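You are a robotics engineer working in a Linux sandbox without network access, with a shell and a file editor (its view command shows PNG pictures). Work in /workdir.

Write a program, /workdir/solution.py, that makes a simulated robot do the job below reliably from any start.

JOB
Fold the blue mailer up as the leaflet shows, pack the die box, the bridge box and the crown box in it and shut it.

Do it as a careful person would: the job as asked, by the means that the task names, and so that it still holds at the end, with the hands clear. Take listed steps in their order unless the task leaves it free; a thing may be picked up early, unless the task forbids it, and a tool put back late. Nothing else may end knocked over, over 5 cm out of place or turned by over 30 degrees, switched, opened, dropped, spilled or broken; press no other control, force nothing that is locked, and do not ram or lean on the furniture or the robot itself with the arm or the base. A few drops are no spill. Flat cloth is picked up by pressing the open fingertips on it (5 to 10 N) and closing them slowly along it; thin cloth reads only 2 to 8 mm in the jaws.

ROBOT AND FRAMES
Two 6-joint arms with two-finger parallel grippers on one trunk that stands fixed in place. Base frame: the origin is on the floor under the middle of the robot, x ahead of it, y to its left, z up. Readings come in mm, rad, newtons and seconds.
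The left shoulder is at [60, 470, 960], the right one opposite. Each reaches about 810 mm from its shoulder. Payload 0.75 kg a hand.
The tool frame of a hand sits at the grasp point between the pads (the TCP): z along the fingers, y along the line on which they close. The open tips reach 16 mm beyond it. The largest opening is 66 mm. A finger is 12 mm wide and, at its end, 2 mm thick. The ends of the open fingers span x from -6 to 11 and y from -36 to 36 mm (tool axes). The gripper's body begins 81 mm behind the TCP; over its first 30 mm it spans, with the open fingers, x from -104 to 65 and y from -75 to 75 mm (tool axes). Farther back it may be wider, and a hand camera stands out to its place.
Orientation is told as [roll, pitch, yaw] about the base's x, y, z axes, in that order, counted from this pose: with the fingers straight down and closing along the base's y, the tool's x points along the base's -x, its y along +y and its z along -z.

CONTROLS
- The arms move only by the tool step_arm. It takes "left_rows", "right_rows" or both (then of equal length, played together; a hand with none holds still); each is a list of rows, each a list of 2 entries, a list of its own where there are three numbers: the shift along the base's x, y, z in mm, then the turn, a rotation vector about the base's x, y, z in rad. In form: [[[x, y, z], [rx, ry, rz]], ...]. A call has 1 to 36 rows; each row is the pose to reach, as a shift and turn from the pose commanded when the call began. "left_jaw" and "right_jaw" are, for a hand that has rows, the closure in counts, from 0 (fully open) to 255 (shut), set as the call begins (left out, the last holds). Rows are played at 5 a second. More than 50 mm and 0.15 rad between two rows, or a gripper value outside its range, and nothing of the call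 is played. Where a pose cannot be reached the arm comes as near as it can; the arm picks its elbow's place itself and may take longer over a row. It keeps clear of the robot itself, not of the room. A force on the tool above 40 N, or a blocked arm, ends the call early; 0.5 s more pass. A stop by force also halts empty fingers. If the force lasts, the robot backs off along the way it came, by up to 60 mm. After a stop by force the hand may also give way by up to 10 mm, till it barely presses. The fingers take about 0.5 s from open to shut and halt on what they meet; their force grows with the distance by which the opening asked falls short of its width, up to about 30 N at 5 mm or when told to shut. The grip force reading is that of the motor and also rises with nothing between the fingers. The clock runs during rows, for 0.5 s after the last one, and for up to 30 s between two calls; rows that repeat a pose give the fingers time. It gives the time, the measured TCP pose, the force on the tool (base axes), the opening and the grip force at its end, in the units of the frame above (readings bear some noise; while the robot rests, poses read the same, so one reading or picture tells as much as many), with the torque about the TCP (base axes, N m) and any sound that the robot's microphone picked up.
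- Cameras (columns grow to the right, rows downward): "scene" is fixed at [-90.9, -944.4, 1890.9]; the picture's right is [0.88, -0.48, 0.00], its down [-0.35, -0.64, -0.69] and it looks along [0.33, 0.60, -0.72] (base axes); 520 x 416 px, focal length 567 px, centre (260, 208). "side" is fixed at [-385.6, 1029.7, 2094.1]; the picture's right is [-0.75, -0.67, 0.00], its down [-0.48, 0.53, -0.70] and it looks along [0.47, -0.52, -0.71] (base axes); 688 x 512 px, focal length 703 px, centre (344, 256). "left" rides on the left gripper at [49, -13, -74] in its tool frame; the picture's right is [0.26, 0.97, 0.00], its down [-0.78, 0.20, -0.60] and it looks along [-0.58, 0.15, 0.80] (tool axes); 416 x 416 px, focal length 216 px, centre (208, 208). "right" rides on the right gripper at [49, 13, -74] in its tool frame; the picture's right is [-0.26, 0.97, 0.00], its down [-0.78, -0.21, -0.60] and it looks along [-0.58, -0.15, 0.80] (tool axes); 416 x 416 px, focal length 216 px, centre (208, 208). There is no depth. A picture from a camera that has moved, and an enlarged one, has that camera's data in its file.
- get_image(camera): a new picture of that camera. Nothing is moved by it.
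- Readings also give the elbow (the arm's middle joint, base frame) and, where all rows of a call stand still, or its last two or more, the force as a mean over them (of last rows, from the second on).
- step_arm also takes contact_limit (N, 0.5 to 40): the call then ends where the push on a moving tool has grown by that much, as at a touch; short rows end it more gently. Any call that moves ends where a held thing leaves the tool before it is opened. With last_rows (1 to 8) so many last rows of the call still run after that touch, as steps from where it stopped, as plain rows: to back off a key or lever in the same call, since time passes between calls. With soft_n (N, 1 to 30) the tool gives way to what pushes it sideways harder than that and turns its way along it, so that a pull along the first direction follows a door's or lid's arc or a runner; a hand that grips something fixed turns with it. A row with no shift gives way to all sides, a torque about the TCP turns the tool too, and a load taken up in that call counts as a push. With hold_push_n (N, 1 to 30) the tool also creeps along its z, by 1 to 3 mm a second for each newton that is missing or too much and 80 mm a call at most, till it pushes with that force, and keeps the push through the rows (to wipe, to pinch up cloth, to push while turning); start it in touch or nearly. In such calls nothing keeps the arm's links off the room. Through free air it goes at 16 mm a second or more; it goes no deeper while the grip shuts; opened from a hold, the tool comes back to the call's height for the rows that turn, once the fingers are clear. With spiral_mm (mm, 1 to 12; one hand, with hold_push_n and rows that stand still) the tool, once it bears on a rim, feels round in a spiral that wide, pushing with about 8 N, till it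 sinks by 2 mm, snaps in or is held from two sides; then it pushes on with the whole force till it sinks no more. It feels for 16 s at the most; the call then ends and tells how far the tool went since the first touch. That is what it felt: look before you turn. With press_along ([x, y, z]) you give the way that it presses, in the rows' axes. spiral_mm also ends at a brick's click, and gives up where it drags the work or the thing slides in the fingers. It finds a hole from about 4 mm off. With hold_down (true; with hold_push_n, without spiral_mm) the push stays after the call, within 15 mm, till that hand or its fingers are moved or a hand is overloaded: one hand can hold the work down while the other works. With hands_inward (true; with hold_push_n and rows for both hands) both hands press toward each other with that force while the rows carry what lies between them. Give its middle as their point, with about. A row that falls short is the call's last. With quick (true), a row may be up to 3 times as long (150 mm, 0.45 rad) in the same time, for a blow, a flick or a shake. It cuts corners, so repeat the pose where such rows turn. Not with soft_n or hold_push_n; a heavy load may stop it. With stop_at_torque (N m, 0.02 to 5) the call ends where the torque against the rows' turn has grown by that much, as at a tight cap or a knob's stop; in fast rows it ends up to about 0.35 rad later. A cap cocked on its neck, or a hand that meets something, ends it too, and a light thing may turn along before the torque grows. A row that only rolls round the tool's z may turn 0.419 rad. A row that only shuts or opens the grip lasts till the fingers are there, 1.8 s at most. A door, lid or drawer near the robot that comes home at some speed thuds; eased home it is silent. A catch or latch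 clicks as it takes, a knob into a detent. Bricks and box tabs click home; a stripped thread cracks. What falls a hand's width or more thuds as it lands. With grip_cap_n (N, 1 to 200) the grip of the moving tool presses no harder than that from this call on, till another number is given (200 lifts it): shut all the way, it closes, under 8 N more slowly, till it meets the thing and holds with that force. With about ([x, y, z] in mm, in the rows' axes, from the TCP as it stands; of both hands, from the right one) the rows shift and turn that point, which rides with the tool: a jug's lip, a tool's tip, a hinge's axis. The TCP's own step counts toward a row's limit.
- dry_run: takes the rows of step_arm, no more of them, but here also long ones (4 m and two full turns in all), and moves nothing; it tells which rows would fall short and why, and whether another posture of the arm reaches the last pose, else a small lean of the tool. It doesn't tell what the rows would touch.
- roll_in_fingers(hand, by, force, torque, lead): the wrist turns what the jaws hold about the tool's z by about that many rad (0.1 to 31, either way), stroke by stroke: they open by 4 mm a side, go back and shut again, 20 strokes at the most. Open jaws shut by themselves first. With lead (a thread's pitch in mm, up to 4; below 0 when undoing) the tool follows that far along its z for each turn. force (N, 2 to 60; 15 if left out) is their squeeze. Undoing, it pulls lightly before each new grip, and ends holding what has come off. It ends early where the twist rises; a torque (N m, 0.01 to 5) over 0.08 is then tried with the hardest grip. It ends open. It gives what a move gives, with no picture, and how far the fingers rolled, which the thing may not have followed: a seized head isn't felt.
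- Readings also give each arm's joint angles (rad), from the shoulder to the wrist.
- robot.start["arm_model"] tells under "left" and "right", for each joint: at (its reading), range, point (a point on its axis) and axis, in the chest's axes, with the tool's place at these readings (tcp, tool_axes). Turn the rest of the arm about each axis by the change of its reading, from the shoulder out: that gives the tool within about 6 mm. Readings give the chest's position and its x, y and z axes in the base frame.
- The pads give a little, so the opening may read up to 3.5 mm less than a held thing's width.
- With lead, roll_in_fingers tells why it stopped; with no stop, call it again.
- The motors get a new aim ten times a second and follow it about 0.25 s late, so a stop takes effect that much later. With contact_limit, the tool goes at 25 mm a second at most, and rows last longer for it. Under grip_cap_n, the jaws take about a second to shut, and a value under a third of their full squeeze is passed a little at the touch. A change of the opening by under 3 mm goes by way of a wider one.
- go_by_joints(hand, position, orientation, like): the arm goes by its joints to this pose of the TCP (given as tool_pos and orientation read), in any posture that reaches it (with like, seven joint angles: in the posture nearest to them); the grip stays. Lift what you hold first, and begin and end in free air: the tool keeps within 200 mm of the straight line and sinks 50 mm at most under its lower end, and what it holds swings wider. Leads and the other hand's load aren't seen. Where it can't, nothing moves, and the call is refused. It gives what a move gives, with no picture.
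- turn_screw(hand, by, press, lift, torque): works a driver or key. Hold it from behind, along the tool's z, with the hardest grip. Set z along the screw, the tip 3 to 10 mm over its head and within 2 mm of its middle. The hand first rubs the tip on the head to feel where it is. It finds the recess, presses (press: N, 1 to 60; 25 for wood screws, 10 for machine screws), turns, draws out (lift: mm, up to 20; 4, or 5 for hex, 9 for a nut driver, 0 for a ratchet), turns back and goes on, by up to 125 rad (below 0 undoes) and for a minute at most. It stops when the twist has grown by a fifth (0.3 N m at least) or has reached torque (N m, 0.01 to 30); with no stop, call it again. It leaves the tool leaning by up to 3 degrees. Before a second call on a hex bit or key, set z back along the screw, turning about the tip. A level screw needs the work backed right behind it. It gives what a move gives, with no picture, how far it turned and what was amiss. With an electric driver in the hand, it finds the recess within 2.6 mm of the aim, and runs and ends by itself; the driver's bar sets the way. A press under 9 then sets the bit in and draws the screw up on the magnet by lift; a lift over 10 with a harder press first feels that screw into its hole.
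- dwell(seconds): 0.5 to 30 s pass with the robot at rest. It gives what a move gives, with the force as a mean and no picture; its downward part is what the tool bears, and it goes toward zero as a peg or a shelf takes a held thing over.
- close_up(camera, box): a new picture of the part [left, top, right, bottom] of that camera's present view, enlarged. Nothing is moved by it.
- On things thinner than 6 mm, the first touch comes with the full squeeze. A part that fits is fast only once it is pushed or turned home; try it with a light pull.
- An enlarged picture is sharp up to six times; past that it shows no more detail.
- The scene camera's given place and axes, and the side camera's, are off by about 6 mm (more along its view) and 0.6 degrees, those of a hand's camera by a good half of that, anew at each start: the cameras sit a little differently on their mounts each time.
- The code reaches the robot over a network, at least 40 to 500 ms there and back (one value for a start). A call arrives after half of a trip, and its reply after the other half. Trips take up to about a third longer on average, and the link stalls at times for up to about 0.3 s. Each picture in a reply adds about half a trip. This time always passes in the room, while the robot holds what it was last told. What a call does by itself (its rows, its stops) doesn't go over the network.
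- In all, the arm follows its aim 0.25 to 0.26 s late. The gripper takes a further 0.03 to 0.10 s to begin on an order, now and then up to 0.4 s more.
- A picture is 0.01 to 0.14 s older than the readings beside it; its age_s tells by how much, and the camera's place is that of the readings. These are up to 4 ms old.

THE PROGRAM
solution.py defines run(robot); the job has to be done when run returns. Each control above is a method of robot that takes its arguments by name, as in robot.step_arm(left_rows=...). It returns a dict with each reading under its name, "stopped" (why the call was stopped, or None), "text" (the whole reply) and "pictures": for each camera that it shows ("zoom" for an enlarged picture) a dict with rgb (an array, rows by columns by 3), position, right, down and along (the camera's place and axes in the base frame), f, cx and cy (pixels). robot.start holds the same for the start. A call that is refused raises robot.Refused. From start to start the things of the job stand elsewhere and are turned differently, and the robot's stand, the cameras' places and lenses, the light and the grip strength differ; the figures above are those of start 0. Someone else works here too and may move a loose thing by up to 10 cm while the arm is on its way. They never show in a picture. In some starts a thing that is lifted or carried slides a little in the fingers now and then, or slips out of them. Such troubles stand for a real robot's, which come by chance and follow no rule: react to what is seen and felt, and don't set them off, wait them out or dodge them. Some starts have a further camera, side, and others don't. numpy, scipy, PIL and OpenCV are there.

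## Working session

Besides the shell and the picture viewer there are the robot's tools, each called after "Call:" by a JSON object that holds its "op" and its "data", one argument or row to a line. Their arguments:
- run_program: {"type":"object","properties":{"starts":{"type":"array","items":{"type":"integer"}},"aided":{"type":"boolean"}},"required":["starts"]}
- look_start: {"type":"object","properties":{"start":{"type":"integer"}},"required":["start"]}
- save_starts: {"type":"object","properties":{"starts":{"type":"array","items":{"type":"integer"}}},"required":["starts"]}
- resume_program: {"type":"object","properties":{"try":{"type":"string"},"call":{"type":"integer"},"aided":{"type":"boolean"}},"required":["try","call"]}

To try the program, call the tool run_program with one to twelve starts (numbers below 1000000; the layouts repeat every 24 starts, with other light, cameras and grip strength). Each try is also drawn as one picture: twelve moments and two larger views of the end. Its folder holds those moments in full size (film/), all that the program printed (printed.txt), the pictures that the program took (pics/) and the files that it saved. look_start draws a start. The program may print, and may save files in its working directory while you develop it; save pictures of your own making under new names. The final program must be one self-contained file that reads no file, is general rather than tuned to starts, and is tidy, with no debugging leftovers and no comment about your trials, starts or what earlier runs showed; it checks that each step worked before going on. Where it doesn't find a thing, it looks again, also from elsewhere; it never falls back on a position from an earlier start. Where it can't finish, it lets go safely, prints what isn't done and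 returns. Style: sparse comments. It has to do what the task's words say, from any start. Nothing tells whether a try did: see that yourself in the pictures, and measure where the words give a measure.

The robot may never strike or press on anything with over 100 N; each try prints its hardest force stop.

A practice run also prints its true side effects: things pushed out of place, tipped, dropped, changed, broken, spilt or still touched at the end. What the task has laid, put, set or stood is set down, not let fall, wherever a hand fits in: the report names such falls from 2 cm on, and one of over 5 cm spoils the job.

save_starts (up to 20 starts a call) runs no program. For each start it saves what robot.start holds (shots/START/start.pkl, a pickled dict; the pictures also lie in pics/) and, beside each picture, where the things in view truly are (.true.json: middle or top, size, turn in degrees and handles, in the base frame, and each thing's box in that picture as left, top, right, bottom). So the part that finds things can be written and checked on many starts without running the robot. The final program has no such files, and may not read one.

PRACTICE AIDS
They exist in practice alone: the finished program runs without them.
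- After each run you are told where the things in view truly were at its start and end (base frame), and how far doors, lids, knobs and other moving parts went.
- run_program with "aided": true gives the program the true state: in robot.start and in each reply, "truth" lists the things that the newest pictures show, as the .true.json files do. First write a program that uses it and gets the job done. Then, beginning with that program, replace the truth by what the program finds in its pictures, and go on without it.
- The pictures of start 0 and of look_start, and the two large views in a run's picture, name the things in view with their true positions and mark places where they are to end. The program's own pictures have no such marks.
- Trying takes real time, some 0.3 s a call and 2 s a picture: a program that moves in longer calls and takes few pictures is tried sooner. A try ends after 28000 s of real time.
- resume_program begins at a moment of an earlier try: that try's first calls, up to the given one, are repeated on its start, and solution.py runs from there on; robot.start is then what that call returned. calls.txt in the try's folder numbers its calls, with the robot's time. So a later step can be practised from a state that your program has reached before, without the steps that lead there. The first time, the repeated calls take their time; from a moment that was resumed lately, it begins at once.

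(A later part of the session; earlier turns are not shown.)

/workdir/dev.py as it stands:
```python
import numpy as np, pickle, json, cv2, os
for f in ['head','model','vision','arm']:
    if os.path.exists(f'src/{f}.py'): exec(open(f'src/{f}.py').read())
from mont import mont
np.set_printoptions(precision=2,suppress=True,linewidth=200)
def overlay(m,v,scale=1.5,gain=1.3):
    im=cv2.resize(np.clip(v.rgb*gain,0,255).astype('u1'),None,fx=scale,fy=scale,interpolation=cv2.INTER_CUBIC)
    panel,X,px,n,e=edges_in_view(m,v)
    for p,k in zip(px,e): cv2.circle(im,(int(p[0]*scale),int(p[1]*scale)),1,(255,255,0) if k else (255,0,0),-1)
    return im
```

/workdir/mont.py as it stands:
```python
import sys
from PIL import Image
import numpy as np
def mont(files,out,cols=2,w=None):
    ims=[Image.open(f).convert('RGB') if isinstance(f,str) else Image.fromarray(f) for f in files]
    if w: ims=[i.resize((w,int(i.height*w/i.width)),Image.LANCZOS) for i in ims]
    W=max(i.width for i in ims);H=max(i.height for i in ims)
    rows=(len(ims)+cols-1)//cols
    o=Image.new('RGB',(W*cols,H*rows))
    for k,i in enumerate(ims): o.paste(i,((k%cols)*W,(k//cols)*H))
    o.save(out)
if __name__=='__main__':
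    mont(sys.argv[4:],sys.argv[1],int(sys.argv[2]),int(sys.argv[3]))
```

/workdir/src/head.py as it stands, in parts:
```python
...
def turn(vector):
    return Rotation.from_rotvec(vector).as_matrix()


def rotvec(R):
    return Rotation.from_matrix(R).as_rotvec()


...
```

Call:
{"op": "run_program", "data": {
  "starts": [22]
}}

```text
start 22: the program ran to its end; ended at 42 s after 23 calls; force stops 0; side effects: none; picture: runs/014_start22/film.png
truly, at the start (base frame, mm): blue mailer middle [374.0, 163.0, 741.0], turned -80.0 degrees; die box middle [587.0, -188.0, 755.0], turned -87.0 degrees; blue mailer inside top [378.0, 164.0, 743.0], turned -80.0 degrees; bridge box middle [502.0, -183.0, 754.0], turned -94.0 degrees; crown box middle [422.0, -178.0, 754.0], turned -100.0 degrees; blue mailer front wall middle [286.0, 148.0, 741.0], turned to 0.0 degrees (shut 90.0, open 0.0); blue mailer right front ear middle [306.0, 40.0, 741.0], turned to -0.0 degrees (shut 90.0, open 0.0); blue mailer right outer wall middle [395.0, 44.0, 741.0], turned to -0.0 degrees (shut 90.0, open 0.0); blue mailer right wall top middle [401.0, 9.0, 741.0], turned to 0.0 degrees (shut 90.0, open 0.0); blue mailer back wall middle [461.0, 179.0, 741.0], turned to 0.0 degrees (shut 90.0, open 0.0); blue mailer left front ear middle [268.0, 256.0, 741.0], turned to -0.0 degrees (shut 90.0, open 0.0); blue mailer right back ear middle [479.0, 70.0, 741.0], turned to 0.0 degrees (shut 90.0, open 0.0); blue mailer left outer wall middle [353.0, 282.0, 741.0], turned to -0.0 degrees (shut 90.0, open 0.0); blue mailer right inner wall middle [407.0, -26.0, 741.0], turned to 0.0 degrees (shut 90.0, open 0.0); blue mailer left wall top middle [346.0, 318.0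, 741.0], turned to 0.0 degrees (shut 90.0, open 0.0); blue mailer left back ear middle [441.0, 287.0, 741.0], turned to 0.0 degrees (shut 90.0, open 0.0)
truly, at the end (base frame, mm): blue mailer middle [374.0, 163.0, 741.0], turned -80.0 degrees; die box middle [587.0, -188.0, 755.0], turned -87.0 degrees; blue mailer inside top [378.0, 164.0, 743.0], turned -80.0 degrees; bridge box middle [502.0, -183.0, 754.0], turned -94.0 degrees; crown box middle [422.0, -178.0, 754.0], turned -100.0 degrees; blue mailer back wall middle [461.0, 179.0, 741.0], turned to 0.0 degrees (shut 90.0, open 0.0); blue mailer right outer wall middle [395.0, 44.0, 741.0], turned to -0.0 degrees (shut 90.0, open 0.0); blue mailer front wall middle [286.0, 148.0, 741.0], turned to 0.0 degrees (shut 90.0, open 0.0); blue mailer right back ear middle [479.0, 70.0, 741.0], turned to 0.0 degrees (shut 90.0, open 0.0); blue mailer left outer wall middle [353.0, 282.0, 741.0], turned to -0.0 degrees (shut 90.0, open 0.0); blue mailer left back ear middle [441.0, 287.0, 741.0], turned to 0.0 degrees (shut 90.0, open 0.0); blue mailer right wall top middle [401.0, 9.0, 741.0], turned to 0.0 degrees (shut 90.0, open 0.0); blue mailer right front ear middle [306.0, 40.0, 741.0], turned to -0.0 degrees (shut 90.0, open 0.0); blue mailer lid middle [547.0, 194.0, 741.0], turned to -0.0 degrees (shut 90.0, open 0.0); blue mailer left front ear middle [268.0, 256.0, 741.0], turned to -0.0 degrees (shut 90.0, open 0.0); blue mailer left wall top middle [346.0, 318.0, 741.0], turned to 0.0 degrees (shut 90.0, open 0.0)
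truly, parts that move: blue mailer front wall turns from 90 (shut) to 0 (open) degrees: 0 at the start, 0 to 0 on the way, 0 at the end; blue mailer right front ear turns from 90 (shut) to 0 (open) degrees: -0 at the start, -0 to -0 on the way, -0 at the end; blue mailer right outer wall turns from 90 (shut) to 0 (open) degrees: -0 at the start, -0 to -0 on the way, -0 at the end; blue mailer right wall top turns from 90 (shut) to 0 (open) degrees: 0 at the start, 0 to 0 on the way, 0 at the end; blue mailer back wall turns from 90 (shut) to 0 (open) degrees: 0 at the start, 0 to 0 on the way, 0 at the end; blue mailer left front ear turns from 90 (shut) to 0 (open) degrees: -0 at the start, -0 to -0 on the way, -0 at the end; blue mailer right back ear turns from 90 (shut) to 0 (open) degrees: 0 at the start, 0 to 0 on the way, 0 at the end; blue mailer left outer wall turns from 90 (shut) to 0 (open) degrees: -0 at the start, -0 to -0 on the way, -0 at the end
[ 0.2  0.8 -0.6] [-0.1 -0.5 -0.8]
xz t 4.9 l p[397.7 150.9 904.9] e[-2.3  0.9  4.9] er[-0.4 -0.2  0.5] F[-1.2  0.   3.3] w66.1
xz t 7.9 l p[396.  150.7 902.1] e[-4.   0.7  2.1] er[-0.4  0.2  0.2] F[-1.8 -0.2  0.2] w0.3
yz t 13.0 l p[398.2 155.  899.1] e[-1.8  5.  -0.9] er[ 1.5 -0.2  0.6] F[-2.3  2.  -0.3] w66.2
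yz t 16.0 l p[397.9 154.8 899.3] e[-2.1  4.8 -0.7] er[ 1.4 -0.1  0.5] F[-2.8  3.2 -0.2] w0.0
40 56.1; 80 45.0; 120 35.0; 160 25.1; 200 14.0; 230 5.9; 240 3.9; 250 0.5; 255 0.5; 240 4.9; 200 13.9; 120 34.9;
```

```bash
cd /workdir; cat > src/arm.py <<'E'


# ---------------------------------------------------------------- the arms
JOINTS = [0, 1, 3, 4, 5, 6]
TOOL_DOWN = np.diag([-1.0, 1, -1])


def _spin(axis, a):
    c, s = np.cos(a), np.sin(a)
    return np.array({'x': [[1, 0, 0], [0, c, -s], [0, s, c]], 'y': [[c, 0, s], [0, 1, 0], [-s, 0, c]],
                     'z': [[c, -s, 0], [s, c, 0], [0, 0, 1]]}[axis])


class Links:
    """An arm's kinematics. Joints: azimuth, shoulder, elbow, forearm roll, wrist pitch, wrist roll."""
    LOW = np.array([-3.05, -1.81, 0.035, -3.05, -1.83, -3.05])
    HIGH = np.array([3.05, 1.22, 3.10, 3.05, 2.19, 3.05])
    BEND = np.arctan2(60, 300)
    FLANGE = np.array([[0, 0, 1.0], [0, 1, 0], [-1, 0, 0]])

    def __init__(self, shoulder, upper=305.94, fore=300.0, hand=199.7):
        self.shoulder, self.upper, self.fore, self.hand = np.asarray(shoulder, float), upper, fore, hand

    def points(self, q):
        """Elbow, wrist and the tool's axes."""
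        R = _spin('z', q[0])
        elbow = self.shoulder + R @ _spin('y', q[1] + self.BEND)[:, 2] * self.upper
        R = R @ _spin('y', q[1] + q[2] - np.pi / 2)
        wrist = elbow + R[:, 0] * self.fore
        return elbow, wrist, R @ _spin('x', q[3]) @ _spin('y', q[4]) @ _spin('x', q[5]) @ self.FLANGE

    def pose(self, q):
        _, wrist, R = self.points(q)
        return wrist + R[:, 2] * self.hand, R

    def solve(self, p, R, near):
        """The joint angles next to near that reach the pose, or come closest where it is too far."""
        d = p - R[:, 2] * self.hand - self.shoulder
        reach = min(np.linalg.norm(d), self.upper + self.fore - 0.05)
        a, b = self.upper, self.fore
        lift = np.arccos(np.clip((a * a + reach * reach - b * b) / (2 * a * reach), -1, 1))
        bend = np.arccos(np.clip((reach * reach - a * a - b * b) / (2 * a * b), -1, 1))
        q = [np.arctan2(d[1], d[0]), np.arctan2(np.hypot(d[0], d[1]), d[2]) - lift - self.BEND, bend + self.BEND]
        W = (_spin('z', q[0]) @ _spin('y', q[1] + q[2] - np.pi / 2)).T @ R @ self.FLANGE.T
        pitch = np.arccos(np.clip(W[0, 0], -1, 1))
        return np.array(q + [np.arctan2(W[1, 0], -W[2, 0]), pitch, np.arctan2(W[0, 1], W[0, 2])])

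    def slack(self, p, R):
        """How many mm the wrist could still stretch at this pose."""
        return self.upper + self.fore - np.linalg.norm(p - R[:, 2] * self.hand - self.shoulder)
E
cat > t3.py <<'E'
exec(open('dev.py').read())
import itertools
for s in(16,4,22):
    st,log=pickle.load(open(f'runs/013_start{s}/cal.pkl','rb'))
    for h,sg in(('left',1),('right',-1)):
        L=Links([60,470*sg,960]); D=[l for l in log if l[0]==h]
        Q=[];C=[];E=[]
        for _,r,cmd,_ in D:
            R=Rotation.from_euler('xyz',r[h+'_orientation']).as_matrix()@TOOL_DOWN
            q=L.solve(np.array(r[h+'_tool_pos']),R,None); Q.append(q); C.append(L.solve(*cmd,None)); E.append(np.array(r[h+'_joint angles'])[JOINTS])
        Q,C,E=map(np.array,(Q,C,E))
        if s==16: print(h,Q[3],E[3],np.abs(np.abs(Q)-np.abs(E)).max(0)*1000)
        lag=(C-Q)[1:]*1000; d=np.sign(np.diff(C,axis=0)); big=np.abs(np.diff(C,axis=0))>.05
        print(s,h)
        for j in range(6):
            a,b=lag[(d[:,j]>0)&big[:,j],j],lag[(d[:,j]<0)&big[:,j],j]
            print('   j',j,'up %.1f±%.1f  down %.1f±%.1f'%(np.median(a),a.std(),np.median(b),b.std()), np.round(a[:7]),np.round(b[:7])) if s!=4 else 0
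E
python3 t3.py
```

```text
left [-0.86  0.36  1.73  0.    0.87 -0.73] [ 0.86  0.36  1.73 -0.    0.88  0.73] [1.77 2.87 3.58 7.49 2.72 6.58]
16 left
   j 0 up 1.8±4.8  down -9.0±9.7 [-1. 10. 12.  1.  2.  2.  8.] [ -8.  -8. -15.   7.  14. -11.   6.]
   j 1 up 15.1±5.1  down 6.1±9.5 [15. 20.  6. 15. 21. 15. 24.] [  9.   9. -14. -13.  -3.   7.  -5.]
   j 2 up 1.1±11.9  down -19.9±9.3 [-6.  7. 21.  6. 24. -9. -4.] [-20. -23.  -8. -21. -10. -10. -37.]
   j 3 up 15.8±224.3  down -14.4±20.9 [ -9.   8.  -2.  60.  15. 762.  17.] [ 19. -19. -27.  12. -51. -25.   3.]
   j 4 up -7.5±11.5  down 0.7±19.4 [  2. -29. -10. -10.  -1.  -5. -10.] [  1.   0.   9. -45. -23.  12.  -8.]
   j 5 up -5.0±205.0  down 6.4±26.1 [  -8.   11.   21.   -3.  -57.   -8. -770.] [  7. -12. -17.  53.  26.  27.   5.]
right [ 1.15  0.41  1.73 -0.58  0.84  0.09] [ 1.15  0.41  1.73 -0.58  0.84  0.09] [ 1.46  3.23  3.97 11.58  3.91 12.66]
16 right
   j 0 up 9.3±7.2  down -7.0±2.0 [-4. 12. 14.  1.  9. 18. -2.] [-5. -9. -9. -7. -6. -7. -8.]
   j 1 up 7.4±5.3  down -18.3±7.3 [11. 11. -6.  9.  4.  4.  7.] [-14.  -8. -28. -17. -21. -20. -12.]
   j 2 up 4.5±8.3  down -10.6±10.1 [-2. -8.  9. 20.  5. 14.  3.] [-15.   7.  -6. -27. -29.  -5.  -6.]
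   j 3 up 13.9±32.7  down -13.3±43.5 [-27. 107.  11.  30.  -2.  17.  16.] [  24.  -24.  -29.   24.  -40.   33. -123.]
   j 4 up 8.6±6.6  down -1.9±17.9 [-3.  7. 12.  3. 14. 11. 15.] [ 12. -25. -23.  -2.   6.  18. -29.]
   j 5 up -9.9±28.9  down 19.4±44.7 [-23.  22. -99.  -2.   6. -16. -19.] [ 19.  34. -29.  -2. -13.  37. 134.]
4 left
4 right
22 left
   j 0 up -3.4±5.4  down -6.0±7.2 [10. -4.  5. -4. -1. -7. -3.] [ -5.  -3.  -7. -21. -17.  -5.  -3.]
   j 1 up 12.9±7.1  down 1.9±9.1 [24.  4. 21. 22.  5. 13. 13.] [  2.  -3.   7.  21.  12. -10.   1.]
   j 2 up -2.8±11.9  down -14.9±9.7 [ -6.  19. -15.   3.  16. -10.   1.] [ -2. -30. -28. -11. -10. -31. -23.]
   j 3 up 16.1±63.9  down 3.8±26.3 [183.   2. 104.  26.   4.  24.  16.] [-19.  14.   0.  10. -19.   4.   4.]
   j 4 up -18.7±11.4  down -16.3±24.5 [-15. -23.   9. -13. -23. -23.] [-45.   9.  29. -47.   2. -21.  -2.]
   j 5 up 2.2±68.8  down -15.0±37.2 [-187.    0.   15.    2.  -29.    6.  -94.] [ -15.    1.   -2. -119.  -25.   -8.  -25.]
22 right
   j 0 up 10.6±5.2  down -4.9±6.4 [14. 12. 12.  8. -5. 11.  8.] [ -9.  -5.  -9. -10.   8.  -2.   2.]
   j 1 up 11.5±7.7  down -15.1±11.1 [12. 12. -3.  7. 18. 15. -2.] [-27. -12. -31.  -7.   5. -17. -15.]
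   j 2 up -9.6±5.9  down -30.7±14.2 [ -1. -15. -19.  -8.  -8. -10. -18.] [-38. -22. -40. -11. -31. -48. -23.]
   j 3 up -1.1±22.8  down -27.3±21.5 [ 16.  -5. -42.  23.  44.  12.  -3.] [-78. -35. -21. -41. -21.  -7.  18.]
   j 4 up 12.0±9.3  down 1.6±21.4 [17.  8. 20.  1.  2. 16. 18.] [-23.  17. -16.  24.  -6.   9. -41.]
   j 5 up 11.2±21.1  down 23.1±23.3 [ -9.  35.  33.  17.  11. -11. -38.] [ 77.  11.  31.  38. -16.  26.   3.]
```

```bash
cd /workdir; cat > t3.py <<'E'
exec(open('dev.py').read())
from scipy.optimize import least_squares
for s in(16,22):
    st,log=pickle.load(open(f'runs/013_start{s}/cal.pkl','rb'))
    for h,sg in(('left',1),('right',-1)):
        L=Links([60,470*sg,960]); D=[l for l in log if l[0]==h]
        Q=[];paths=[];prev=(np.array([330,430*sg,1050.]),TOOL_DOWN); F=[]
        for _,r,cmd,_ in D:
            R=Rotation.from_euler('xyz',r[h+'_orientation']).as_matrix()@TOOL_DOWN
            Q.append(L.solve(np.array(r[h+'_tool_pos']),R,None))
            d=rotvec(cmd[1]@prev[1].T)
            paths.append(np.array([L.solve(prev[0]+(cmd[0]-prev[0])*t,turn(d*t)@prev[1],None) for t in np.linspace(0,1,30)])); prev=cmd
        Q=np.array(Q)
        print(s,h)
        for j in range(6):
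            def res(x):
                o=[];q=paths[0][0,j]
                for k,P in enumerate(paths):
                    for c in P[:,j]: q=np.clip(q,c-x[0]-x[1],c-x[0]+x[1])
                    o.append(Q[k,j]-q); q=Q[k,j]
                return np.array(o[1:])*1000
            x=least_squares(res,[0,.01],loss='soft_l1',f_scale=2,x_scale=.01)
            print('  j',j,x.x*1000,np.round(x.fun).astype(int))
E
python3 t3.py
```

```text
16 left
  j 0 [-2.67  6.27] [-10   4  -1  -1  -6  -8   3   6 -16   2  10 -10   2   2 -15   2  -4   1  -4   3   4]
  j 1 [6.07 8.98] [  0   6  -5 -11   9  11   0  10   1  -6  -8   0  -9   2   1   2  -6  -3  -9   4   3]
  j 2 [-8.77 10.38] [  1 -16   4   8 -11  -5   8 -19  -5   2 -22  -9  11  -2  -9   2  17  11   6  -6   9]
  j 3 [-1.6  17.24] [  25  -38    8   17    0    8  -31  -44   39    1 -746    6   -1  -22    9    5   -9  -26    8  -11   -3]
  j 4 [-2.88  2.63] [ -2  29  -1   0  10   9 -10  40  10  -3  18   0 -18   8  10  -2 -15  -7 -16   9 -21]
  j 5 [-7.76  4.3 ] [-11   4   0   5 -19 -25  -1  54 -65   5 758 -38  21  -2 -39   2 -17   1 -43  10  22]
16 right
  j 0 [0.83 7.81] [ 13  -2  -3   5  -5  -2   2   4   7   4   0  -2  -1   0 -10   0  10   2   1  -4  -5]
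  j 1 [-5.48 12.84] [ -5  -4  -4  -5 -10  14  10  -2  -2   3   4   2  -6   3   0   0   8  -1  12  -2   9]
  j 2 [-6.69  9.68] [  5  11  -1  -6  -4 -10 -17  -2  11 -11  13   0   6   3 -11   9  -5  10  -6   7   1]
  j 3 [5.92 6.04] [-24  39  24 -95  29   1 -18  10   0 -25  -5  40  -4 -33 135  -1 -12   3 -15  30   5]
  j 4 [ 5.1  -0.69] [  8  -6  -1  31  -7  20  35   3  -8  29  -5   8   0   0 -12  -9  10 -11  35  -3  -2]
  j 5 [-2.29 -0.15] [  21  -22  -25   97  -36   -1   26   -1   -8   13   11  -39   17   21 -136    7   -5    1    8  -26   -9]
22 left
  j 0 [-8.19  4.92] [-14   2   1 -10  -6  -8   8   4   0  -2  -8 -10   0   4   0   3 -14   7   1   2   1]
  j 1 [7.61 6.98] [-10  -2   0  -9   4  -6  -6   1  10  11  -7  -7   0   6   9 -14   1  -1   2   6   5]
  j 2 [-8.24  7.44] [  6 -20   1  14  12  14  -4  -4  -6 -16   8  16   9  -4  -2  10   7  -5  -1 -15  -4]
  j 3 [9.97 6.15] [  23 -167  -10    4   14   -6  -88   23  -10   -1   12    0   -8  -28    1    0   40  -75    7   71    0]
  j 4 [-35.47 -22.33] [-22  32   2 -27 -22 -16 -42  21  10  34 -15 -22 -17   0   8 -11  -2  19  10  29  10]
  j 5 [-6.63  8.2 ] [-29 186   0 -16 -12   1 105 -13  11  -1  -7   1  18  31  -4  10 -35  96  -4 -55   4]
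22 right
  j 0 [1.78 9.37] [  2  -3  -1  -1  -3  -1   0  -2   3   2   5  16   3  -1 -15   3   3   1  -6  -3  -1]
  j 1 [-5.06 13.24] [ -3   9  -1  -6  -3  13  11   9  -4  -2   1 -10   2  -1  11  -2  -6  -3  -1   8   2]
  j 2 [-19.1    8.93] [ 10  -9  -6   5  15 -16 -17  -4   9   3  -2  20  -5  -3 -26   9  11  -1   5  -9   7]
  j 3 [-13.65  11.71] [-18  76  10  -4   3  16  40  -4 -19 -25 -46 -14 -43   8   1   0  -8   4   9   8  -1]
  j 4 [7.62 6.78] [ -3  24   6 -17 -19  13  17  13 -10  -7   7 -16  12  -9  56  -1  -1  -4   3   8 -13]
  j 5 [-14.06 -31.16] [ 26 -60 -18 -15   6 -13 -21   0   6  28  55  33  18  -9  14 -13  -5  -5   8  -7  12]
```

```bash
cd /workdir && ls -la . src runs | head -120
```

```text
.:
total 8400
drwxr-xr-x  7 agent agent    4096 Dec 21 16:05 .
drwxr-xr-x 22 root  root     4096 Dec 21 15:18 ..
-rw-r--r--  1 agent agent 2840695 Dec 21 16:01 cal16.pkl
-rw-r--r--  1 agent agent 2840746 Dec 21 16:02 cal22.pkl
-rw-r--r--  1 agent agent 2840763 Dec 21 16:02 cal4.pkl
-rw-r--r--  1 agent agent     550 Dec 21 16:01 dev.py
-rw-r--r--  1 agent agent    1005 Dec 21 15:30 geo1.py
-rw-r--r--  1 agent agent     577 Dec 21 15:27 mont.py
drwxr-xr-x  2 agent agent    4096 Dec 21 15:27 pics
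-rw-r--r--  1 agent agent     769 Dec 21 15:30 rect.py
drwxr-xr-x 16 agent agent    4096 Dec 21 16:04 runs
drwxr-xr-x 26 agent agent    4096 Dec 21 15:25 shots
-rw-r--r--  1 agent agent    5487 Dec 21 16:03 solution.py
drwxr-xr-x  2 agent agent    4096 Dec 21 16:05 src
drwxr-xr-x  3 agent agent    4096 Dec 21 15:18 start0
-rw-r--r--  1 agent agent     889 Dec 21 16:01 t1.py
-rw-r--r--  1 agent agent    2802 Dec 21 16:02 t2.py
-rw-r--r--  1 agent agent    1164 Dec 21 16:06 t3.py
-rw-r--r--  1 agent agent     729 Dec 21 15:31 top.py

runs:
total 64
drwxr-xr-x 16 agent agent 4096 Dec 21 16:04 .
drwxr-xr-x  7 agent agent 4096 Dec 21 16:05 ..
drwxr-xr-x  4 agent agent 4096 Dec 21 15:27 003_start8
drwxr-xr-x  4 agent agent 4096 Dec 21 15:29 004_start10
drwxr-xr-x  4 agent agent 4096 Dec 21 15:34 005_start14
drwxr-xr-x  4 agent agent 4096 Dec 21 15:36 006_start0
drwxr-xr-x  4 agent agent 4096 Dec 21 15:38 007_start16
drwxr-xr-x  4 agent agent 4096 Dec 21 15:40 008_start16
drwxr-xr-x  4 agent agent 4096 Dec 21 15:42 009_start16
drwxr-xr-x  4 agent agent 4096 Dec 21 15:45 010_start16
drwxr-xr-x  4 agent agent 4096 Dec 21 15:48 011_start16
drwxr-xr-x  4 agent agent 4096 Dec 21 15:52 012_start16
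drwxr-xr-x  4 agent agent 4096 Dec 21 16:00 013_start16
drwxr-xr-x  4 agent agent 4096 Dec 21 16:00 013_start22
drwxr-xr-x  4 agent agent 4096 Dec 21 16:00 013_start4
drwxr-xr-x  4 agent agent 4096 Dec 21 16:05 014_start22

src:
total 48
drwxr-xr-x 2 agent agent 4096 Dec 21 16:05 .
drwxr-xr-x 7 agent agent 4096 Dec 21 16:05 ..
-rw-r--r-- 1 agent agent 2391 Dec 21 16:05 arm.py
-rw-r--r-- 1 agent agent 1132 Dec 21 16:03 e1.py
-rw-r--r-- 1 agent agent  331 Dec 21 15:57 head.py
-rw-r--r-- 1 agent agent 5626 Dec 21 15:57 model.py
-rw-r--r-- 1 agent agent 8734 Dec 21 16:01 vision.py
-rw-r--r-- 1 agent agent 4355 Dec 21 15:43 x_lib.py
```

```bash
cd /workdir && cat src/head.py src/model.py src/vision.py src/arm.py
```

```text
import copy

import cv2
import numpy as np
from scipy.spatial.transform import Rotation

UP = np.array([0, 0, 1.0])


def turn(vector):
    return Rotation.from_rotvec(vector).as_matrix()


def rotvec(R):
    return Rotation.from_matrix(R).as_rotvec()


def unit(v):
    v = np.asarray(v, float)
    return v / np.linalg.norm(v)


# ---------------------------------------------------------------- the mailer
# Mailer axes: u toward the lid, v to the left, w up from the card's middle plane.
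TABLE = 740.0
CARD = 3.0
HALF_U, HALF_V, WALL = 56.5, 88.25, 65.0


def _mirror(half):
    return half + [(u, -v) for u, v in reversed(half)]


def _arc(u, v, r, a0, a1, n):
    return [(u + r * np.cos(a), v + r * np.sin(a)) for a in np.radians(np.linspace(a0, a1, n))]


def _panels():
    """name: (parent, a point on the crease, direction away from it, outline)"""
    ear = [(59.9, 85), (59.9, 133.7), (63.5, 137.3), (103.3, 137.3), (117.2, 113.1), (119.7, 85)]
    wing = [(125.0, 76.7), (126.5, 86.6), (129.9, 96.5), (135.8, 105.8), (144.8, 114.5), (156.4, 124),
            (169.7, 133.4), (204.5, 133.4), (225.0, 76.7)]
    out = {
        'base': (None, (0, 0), (1, 0), _mirror([(-HALF_U, HALF_V), (HALF_U, HALF_V)])),
        'front': ('base', (-HALF_U, 0), (-1, 0), _mirror([(-121.5, 86), (-HALF_U, 86)])),
        'back': ('base', (HALF_U, 0), (1, 0), _mirror([(HALF_U, 86), (121.5, 86)])),
        'lid': ('back', (121.5, 0), (1, 0), _mirror([(121.5, 78), (231.3, 78)])),
        'tuck': ('lid', (231.3, 0), (1, 0), _mirror([(231.3, 72.7)] + _arc(268.5, 50.7, 22, 90, 0, 5))),
    }
    for s in (1, -1):
        def side(points, su=1):
            return [(su * u, s * v) for u, v in points]
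        out['front_ear', s] = ('front', (0, 85 * s), (0, s), side(ear, -1))
        out['back_ear', s] = ('back', (0, 85 * s), (0, s), side(ear))
        out['wing', s] = ('lid', (0, 76.7 * s), (0, s), side(wing))
        out['outer', s] = ('base', (0, HALF_V * s), (0, s),
                           side([(-58, HALF_V), (-58, 153.25), (58, 153.25), (58, HALF_V)]))
        out['top', s] = (('outer', s), (0, 153.25 * s), (0, s),
                         side([(-53.8, 153.25), (-53.8, 160.25), (53.8, 160.25), (53.8, 153.25)]))
        out['inner', s] = (('top', s), (0, 160.25 * s), (0, s),
                           side([(-53.8, 160.25), (-50.8, 223.2), (50.8, 223.2), (53.8, 160.25)]))
    return out


PANELS = _panels()
NAMES = list(PANELS)
INDEX = {n: i for i, n in enumerate(NAMES)}
PARENT = [INDEX.get(PANELS[n][0], -1) for n in NAMES]
PIVOT = np.array([[*PANELS[n][1], 0] for n in NAMES], float)
AXIS = np.cross([[*PANELS[n][2], 0] for n in NAMES], [0, 0, 1.0])
OUTLINE = [np.array(PANELS[n][3], float) for n in NAMES]
MOVES = np.eye(len(NAMES), dtype=bool)
for _i in range(1, len(NAMES)):
    MOVES[_i] |= MOVES[PARENT[_i]]


def _inside(i, uv, margin=0.0):
    """Which of these points of the flat blank lie in panel i, grown by margin."""
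    a = OUTLINE[i]
    e = np.roll(a, -1, 0) - a
    n = np.column_stack([e[:, 1], -e[:, 0]]) / np.linalg.norm(e, axis=1)[:, None]
    n *= np.sign(((a - a.mean(0)) * n).sum(1))[:, None]
    return (uv @ n.T - (a * n).sum(1) < margin).all(-1)


def _edge_samples(step=4.0):
    """Rows of panel, u, v, outward normal, and the crease that the edge lies on (0 for a cut edge)."""
    rows = []

    def add(i, a, b, centre, sign=1):
        a, b = np.asarray(a, float), np.asarray(b, float)
        length = np.linalg.norm(b - a)
        n = np.array([b[1] - a[1], a[0] - b[0]]) / length
        n *= sign * np.sign(n @ (a - centre))
        count = max(1, int(length / step))
        for t in (np.arange(count) + 0.5) / count:
            p = a + t * (b - a)
            crease = 0
            for j in range(len(NAMES)):
                if sign > 0 and (PARENT[j] == i or PARENT[i] == j) and _inside(j, (p + 0.7 * n)[None])[0]:
                    crease = max(i, j)
            notch = NAMES[i] == 'front' and p[0] < -121 and abs(p[1]) < 12
            tab = abs(p[1]) > 223 and 17 < abs(p[0]) < 42
            if not notch and not tab:
                rows.append([i, *p, *n, crease])

    for i, poly in enumerate(OUTLINE):
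        for a, b in zip(poly, np.roll(poly, -1, 0)):
            add(i, a, b, poly.mean(0))
    for su in (1, -1):
        for sv in (1, -1):
            slot = np.array([(18, 79), (41.6, 79), (41.6, 83.3), (18, 83.3)]) * [su, sv]
            for a, b in zip(slot, np.roll(slot, -1, 0)):
                add(0, a, b, slot.mean(0), -1)
    notch = _arc(-121.5, 0, 10.5, -75, 75, 6)
    for a, b in zip(notch, notch[1:]):
        add(INDEX['front'], a, b, np.array([-121.5, 0]), -1)
    return np.array(rows)


EDGES = _edge_samples()


class Mailer:
    """The mailer's pose and the angles of its creases."""

    def __init__(self, x, y, yaw):
        self.p = np.array([x, y, TABLE + CARD / 2])
        self.R = turn([0, 0, yaw])
        self.angle = np.zeros(len(NAMES))

    def copy(self):
        return copy.deepcopy(self)

    def __getitem__(self, name):
        return np.degrees(self.angle[INDEX[name]])

    def __setitem__(self, name, degrees):
        self.angle[INDEX[name]] = np.radians(degrees)

    @property
    def yaw(self):
        return np.arctan2(self.R[1, 0], self.R[0, 0])

    def at(self, u, v, w):
        return self.p + self.R @ [u, v, w]

    def local(self, point):
        return (point - self.p) @ self.R

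    def frames(self):
        Rs, ps = [self.R], [self.p]
        folds = Rotation.from_rotvec(AXIS * self.angle[:, None]).as_matrix()
        for i in range(1, len(NAMES)):
            R = Rs[PARENT[i]] @ folds[i]
            ps.append(ps[PARENT[i]] + (Rs[PARENT[i]] - R) @ PIVOT[i])
            Rs.append(R)
        return np.array(Rs), np.array(ps)

    def on(self, name, u, v, w=0.0):
        """Where a point of the flat blank now is."""
        Rs, ps = self.frames()
        return ps[INDEX[name]] + Rs[INDEX[name]] @ [u, v, w]


# ---------------------------------------------------------------- seeing the mailer
class View:
    """A picture, its camera's pose, and how unsure that pose is (6 x 6: shift, turn)."""

    def __init__(self, picture):
        self.rgb = np.asarray(picture['rgb'])
        self.f, self.cx, self.cy = picture['f'], picture['cx'], picture['cy']
        self.p = np.array(picture['position'], float)
        axes = np.column_stack([picture['right'], picture['down'], picture['along']])
        self.R = Rotation.from_matrix(axes).as_matrix()
        self.cov = np.diag([6.0] * 3 + [0.01] * 3) ** 2
        self.height, self.width = self.rgb.shape[:2]
        r, g, b = cv2.GaussianBlur(self.rgb.astype(np.float32), (0, 0), 0.7).transpose(2, 0, 1)
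        plain = (b < 1.1 * r) & (b > 0.6 * r) & (g > 45)
        ratio = np.median(b[plain] / r[plain]) if plain.sum() > 500 else 0.85
        self.blue = b - ratio * r
        self.tint = self.blue / (b + 8) * np.clip((b - 1.02 * g) / (0.12 * b + 1), 0, 1)

    def project(self, X):
        c = (X - self.p) @ self.R
        depth = np.maximum(c[..., 2], 1e-3)
        return np.stack([self.cx + self.f * c[..., 0] / depth, self.cy + self.f * c[..., 1] / depth], -1), c

    def ray(self, x, y):
        x, y = np.asarray(x, float), np.asarray(y, float)
        return np.stack([(x - self.cx) / self.f, (y - self.cy) / self.f, np.ones_like(x)], -1) @ self.R.T

    def on_plane(self, x, y, z):
        d = self.ray(x, y)
        return self.p + d * ((z - self.p[2]) / d[..., 2])[..., None]

    def within(self, px, border=2):
        return ((px[..., 0] > border) & (px[..., 0] < self.width - border)
                & (px[..., 1] > border) & (px[..., 1] < self.height - border))

    def sample(self, image, px):
        px = (px - 0.5).astype(np.float32)
        shape = px.shape[:-1]
        px = px.reshape(shape[0], -1, 2)
        out = cv2.remap(image, px, None, cv2.INTER_LINEAR, borderMode=cv2.BORDER_REPLICATE)
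        return out.reshape(shape + image.shape[2:])


def cast(frames, eye, X, own):
    """For sight lines to the points X: is another panel in front of them, is one behind."""
    Rs, ps = frames
    front = np.zeros(len(X), bool)
    behind = np.zeros(len(X), bool)
    length = np.linalg.norm(X - eye, axis=1)
    for i in range(len(NAMES)):
        e = (eye - ps[i]) @ Rs[i]
        d = (X - eye) @ Rs[i]
        t = (np.sign(e[2]) * CARD / 2 - e[2]) / np.where(np.abs(d[:, 2]) < 1e-6, 1e-6, d[:, 2])
        uv = e[:2] + d[:, :2] * t[:, None]
        gap = (t - 1) * length
        other = (own != i) & (t > 0)
        front |= other & (gap < -1.0) & _inside(i, uv, 1.0)
        behind |= other & (gap > 1.0) & _inside(i, uv, 1.5)
    return front, behind


def edges_in_view(mailer, view, frames=None):
    """The edge samples that this view should show: panel, place, pixel, outward normal, card behind."""
    Rs, ps = frames = frames or mailer.frames()
    panel, crease = EDGES[:, 0].astype(int), EDGES[:, 5].astype(int)
    R = Rs[panel]
    X = ps[panel] + np.einsum('nij,nj->ni', R[:, :, :2], EDGES[:, 1:3])
    sight = view.p - X
    facing = (sight * R[:, :, 2]).sum(1) / np.linalg.norm(sight, axis=1)
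    X = X + np.sign(facing)[:, None] * R[:, :, 2] * CARD / 2
    out = np.einsum('nij,nj->ni', R[:, :, :2], EDGES[:, 3:5])
    px, c = view.project(X)
    folded = (crease == 0) | ((np.abs(mailer.angle[crease]) > 0.8) & (facing < 0))
    keep = np.flatnonzero(folded & (np.abs(facing) > 0.12) & (c[:, 2] > 30) & view.within(px))
    front, behind = cast(frames, view.p, X[keep], panel[keep])
    keep, behind = keep[~front], behind[~front]
    X, px, out = X[keep], px[keep], out[keep]
    along = view.project(X + 0.5 * np.cross(R[keep, :, 2], out))[0] - px
    normal = along[:, ::-1] * [1, -1] / (np.linalg.norm(along, axis=1)[:, None] + 1e-9)
    normal *= np.sign(((view.project(X + 0.5 * out)[0] - px) * normal).sum(1))[:, None]
    return panel[keep], X, px, normal, behind | (crease[keep] > 0)


def find_edges(view, px, normal, either, reach):
    """Along each normal, the offset in pixels of the likeliest edge of blue card, and its strength."""
    steps = np.arange(-reach - 3, reach + 4.0)
    line = px[:, None] + normal[:, None] * steps[:, None]
    blue, tint = view.sample(view.blue, line), view.sample(view.tint, line)
    drop = (blue[:, 2:-4] - blue[:, 4:-2]) / (np.maximum(blue[:, 1:-5], blue[:, 5:-1]) + 10)
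    drop = np.where(either[:, None], np.maximum(drop, -0.7 * drop), drop)
    good = (np.maximum(tint[:, :-6], tint[:, 1:-5]) > 0.25) & view.within(line[:, 3:-3], 1)
    peak = np.zeros_like(good)
    peak[:, 1:-1] = (drop[:, 1:-1] >= drop[:, :-2]) & (drop[:, 1:-1] > drop[:, 2:])
    score = np.minimum(drop, 0.35) * good * peak * np.exp(-0.7 * (steps[3:-3] / reach) ** 2)
    k = np.clip(score.argmax(1), 1, score.shape[1] - 2)
    n = np.arange(len(k))
    a, b, c = drop[n, k - 1], drop[n, k], drop[n, k + 1]
    offset = steps[3:-3][k] + np.clip(0.5 * (a - c) / np.minimum(a - 2 * b + c, -1e-6), -0.5, 0.5)
    return offset, np.where(score[n, k] > 0.02, np.clip((b - 0.06) / 0.16, 0, 1), 0)


def fit(mailer, views, sigma, reaches=(12, 8, 5, 3, 2, 1.5, 1.5)):
    """Moves the mailer and the views' cameras till the model's edges lie on the pictures' edges.

    sigma: how unsure shift (3), turn (3) and the creases are beforehand. reaches: search widths in mm.
    Returns how unsure they are afterwards; each view gets its cov and the share of edges found."""
    count = 5 + len(NAMES)
    size = count + 6 * len(views)
    prior = np.zeros((size, size))
    prior[:count, :count] = np.diag(1 / np.maximum(sigma, 1e-5) ** 2)
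    for k, view in enumerate(views):
        at = slice(count + 6 * k, count + 6 * k + 6)
        prior[at, at] = np.linalg.inv(view.cov)
    moved = np.zeros(size)
    for reach in reaches:
        Rs, ps = frames = mailer.frames()
        axes = np.einsum('nij,nj->ni', Rs, AXIS)[1:]
        pivots = (ps + np.einsum('nij,nj->ni', Rs, PIVOT))[1:]
        rows, offsets, weights, scales, owners = [], [], [], [], []
        for k, view in enumerate(views):
            panel, X, px, normal, either = edges_in_view(mailer, view, frames)
            view.found, view.expected = np.zeros(len(NAMES)), np.bincount(panel, minlength=len(NAMES))
            if len(X) < 5:
                continue
            c = view.project(X)[1]
            mm = c[:, 2] / view.f
            offset, strength = find_edges(view, px, normal, either, int(np.clip(reach / np.median(mm), 2.5, 40)))
            pull = np.column_stack([normal, -(normal * c[:, :2]).sum(1) / c[:, 2]]) @ view.R.T
            J = np.zeros((len(X), size))
            J[:, :3], J[:, 3:6] = pull, np.cross(X - mailer.p, pull)
            J[:, 6:count] = np.einsum('nji,ni->nj', np.cross(axes, X[:, None] - pivots), pull) * MOVES[panel, 1:]
            J[:, count + 6 * k:count + 6 * k + 6] = -np.hstack([pull, np.cross(X - view.p, pull)])
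            rows.append(J)
            offsets.append(offset * mm)
            weights.append(strength / (1.2 ** 2 + mm ** 2))
            scales.append(np.maximum(0.4 * reach, 0.8 * mm))
            owners.append((view, panel, strength))
        if not rows:
            return np.asarray(sigma)
        J, offset, weight, scale = map(np.concatenate, (rows, offsets, weights, scales))
        step = np.zeros(size)
        for _ in range(4):
            robust = 1 / (1 + ((offset - J @ step) / scale) ** 2) ** 2
            Jw = J * (weight * robust)[:, None]
            H = Jw.T @ J + prior
            step = np.linalg.solve(H, Jw.T @ offset - prior @ moved)
        moved += step
        mailer.p, mailer.R = mailer.p + step[:3], turn(step[3:6]) @ mailer.R
        mailer.angle[1:] += step[6:count]
        for k, view in enumerate(views):
            s = step[count + 6 * k:count + 6 * k + 6]
            view.p, view.R = view.p + s[:3], turn(s[3:]) @ view.R
        for view, panel, strength in owners:
            view.found = np.bincount(panel, (strength > 0.3) * (robust[:len(panel)] > 0.2), len(NAMES))
            robust = robust[len(panel):]
    cov = np.linalg.inv(H)
    for k, view in enumerate(views):
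        view.cov_after = cov[count + 6 * k:count + 6 * k + 6, count + 6 * k:count + 6 * k + 6]
    return np.sqrt(np.diag(cov)[:count])


def unsure(shift=0.0, yaw=0.0, lift=0.0, tilt=0.0, creases=0.0, **named):
    """The sigma for fit, from mm and degrees."""
    sigma = np.r_[shift, shift, lift, np.radians([tilt, tilt, yaw]), np.full(len(NAMES) - 1, np.radians(creases))]
    for i, name in enumerate(NAMES):
        kind = name if isinstance(name, str) else name[0]
        if kind in named:
            sigma[5 + i] = np.radians(named[kind])
    return sigma


# ---------------------------------------------------------------- the arms
JOINTS = [0, 1, 3, 4, 5, 6]
TOOL_DOWN = np.diag([-1.0, 1, -1])


def _spin(axis, a):
    c, s = np.cos(a), np.sin(a)
    return np.array({'x': [[1, 0, 0], [0, c, -s], [0, s, c]], 'y': [[c, 0, s], [0, 1, 0], [-s, 0, c]],
                     'z': [[c, -s, 0], [s, c, 0], [0, 0, 1]]}[axis])


class Links:
    """An arm's kinematics. Joints: azimuth, shoulder, elbow, forearm roll, wrist pitch, wrist roll."""
    LOW = np.array([-3.05, -1.81, 0.035, -3.05, -1.83, -3.05])
    HIGH = np.array([3.05, 1.22, 3.10, 3.05, 2.19, 3.05])
    BEND = np.arctan2(60, 300)
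    FLANGE = np.array([[0, 0, 1.0], [0, 1, 0], [-1, 0, 0]])

    def __init__(self, shoulder, upper=305.94, fore=300.0, hand=199.7):
        self.shoulder, self.upper, self.fore, self.hand = np.asarray(shoulder, float), upper, fore, hand

    def points(self, q):
        """Elbow, wrist and the tool's axes."""
        R = _spin('z', q[0])
        elbow = self.shoulder + R @ _spin('y', q[1] + self.BEND)[:, 2] * self.upper
        R = R @ _spin('y', q[1] + q[2] - np.pi / 2)
        wrist = elbow + R[:, 0] * self.fore
        return elbow, wrist, R @ _spin('x', q[3]) @ _spin('y', q[4]) @ _spin('x', q[5]) @ self.FLANGE

    def pose(self, q):
        _, wrist, R = self.points(q)
        return wrist + R[:, 2] * self.hand, R

    def solve(self, p, R, near):
        """The joint angles next to near that reach the pose, or come closest where it is too far."""
        d = p - R[:, 2] * self.hand - self.shoulder
        reach = min(np.linalg.norm(d), self.upper + self.fore - 0.05)
        a, b = self.upper, self.fore
        lift = np.arccos(np.clip((a * a + reach * reach - b * b) / (2 * a * reach), -1, 1))
        bend = np.arccos(np.clip((reach * reach - a * a - b * b) / (2 * a * b), -1, 1))
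        q = [np.arctan2(d[1], d[0]), np.arctan2(np.hypot(d[0], d[1]), d[2]) - lift - self.BEND, bend + self.BEND]
        W = (_spin('z', q[0]) @ _spin('y', q[1] + q[2] - np.pi / 2)).T @ R @ self.FLANGE.T
        pitch = np.arccos(np.clip(W[0, 0], -1, 1))
        return np.array(q + [np.arctan2(W[1, 0], -W[2, 0]), pitch, np.arctan2(W[0, 1], W[0, 2])])

    def slack(self, p, R):
        """How many mm the wrist could still stretch at this pose."""
        return self.upper + self.fore - np.linalg.norm(p - R[:, 2] * self.hand - self.shoulder)
```

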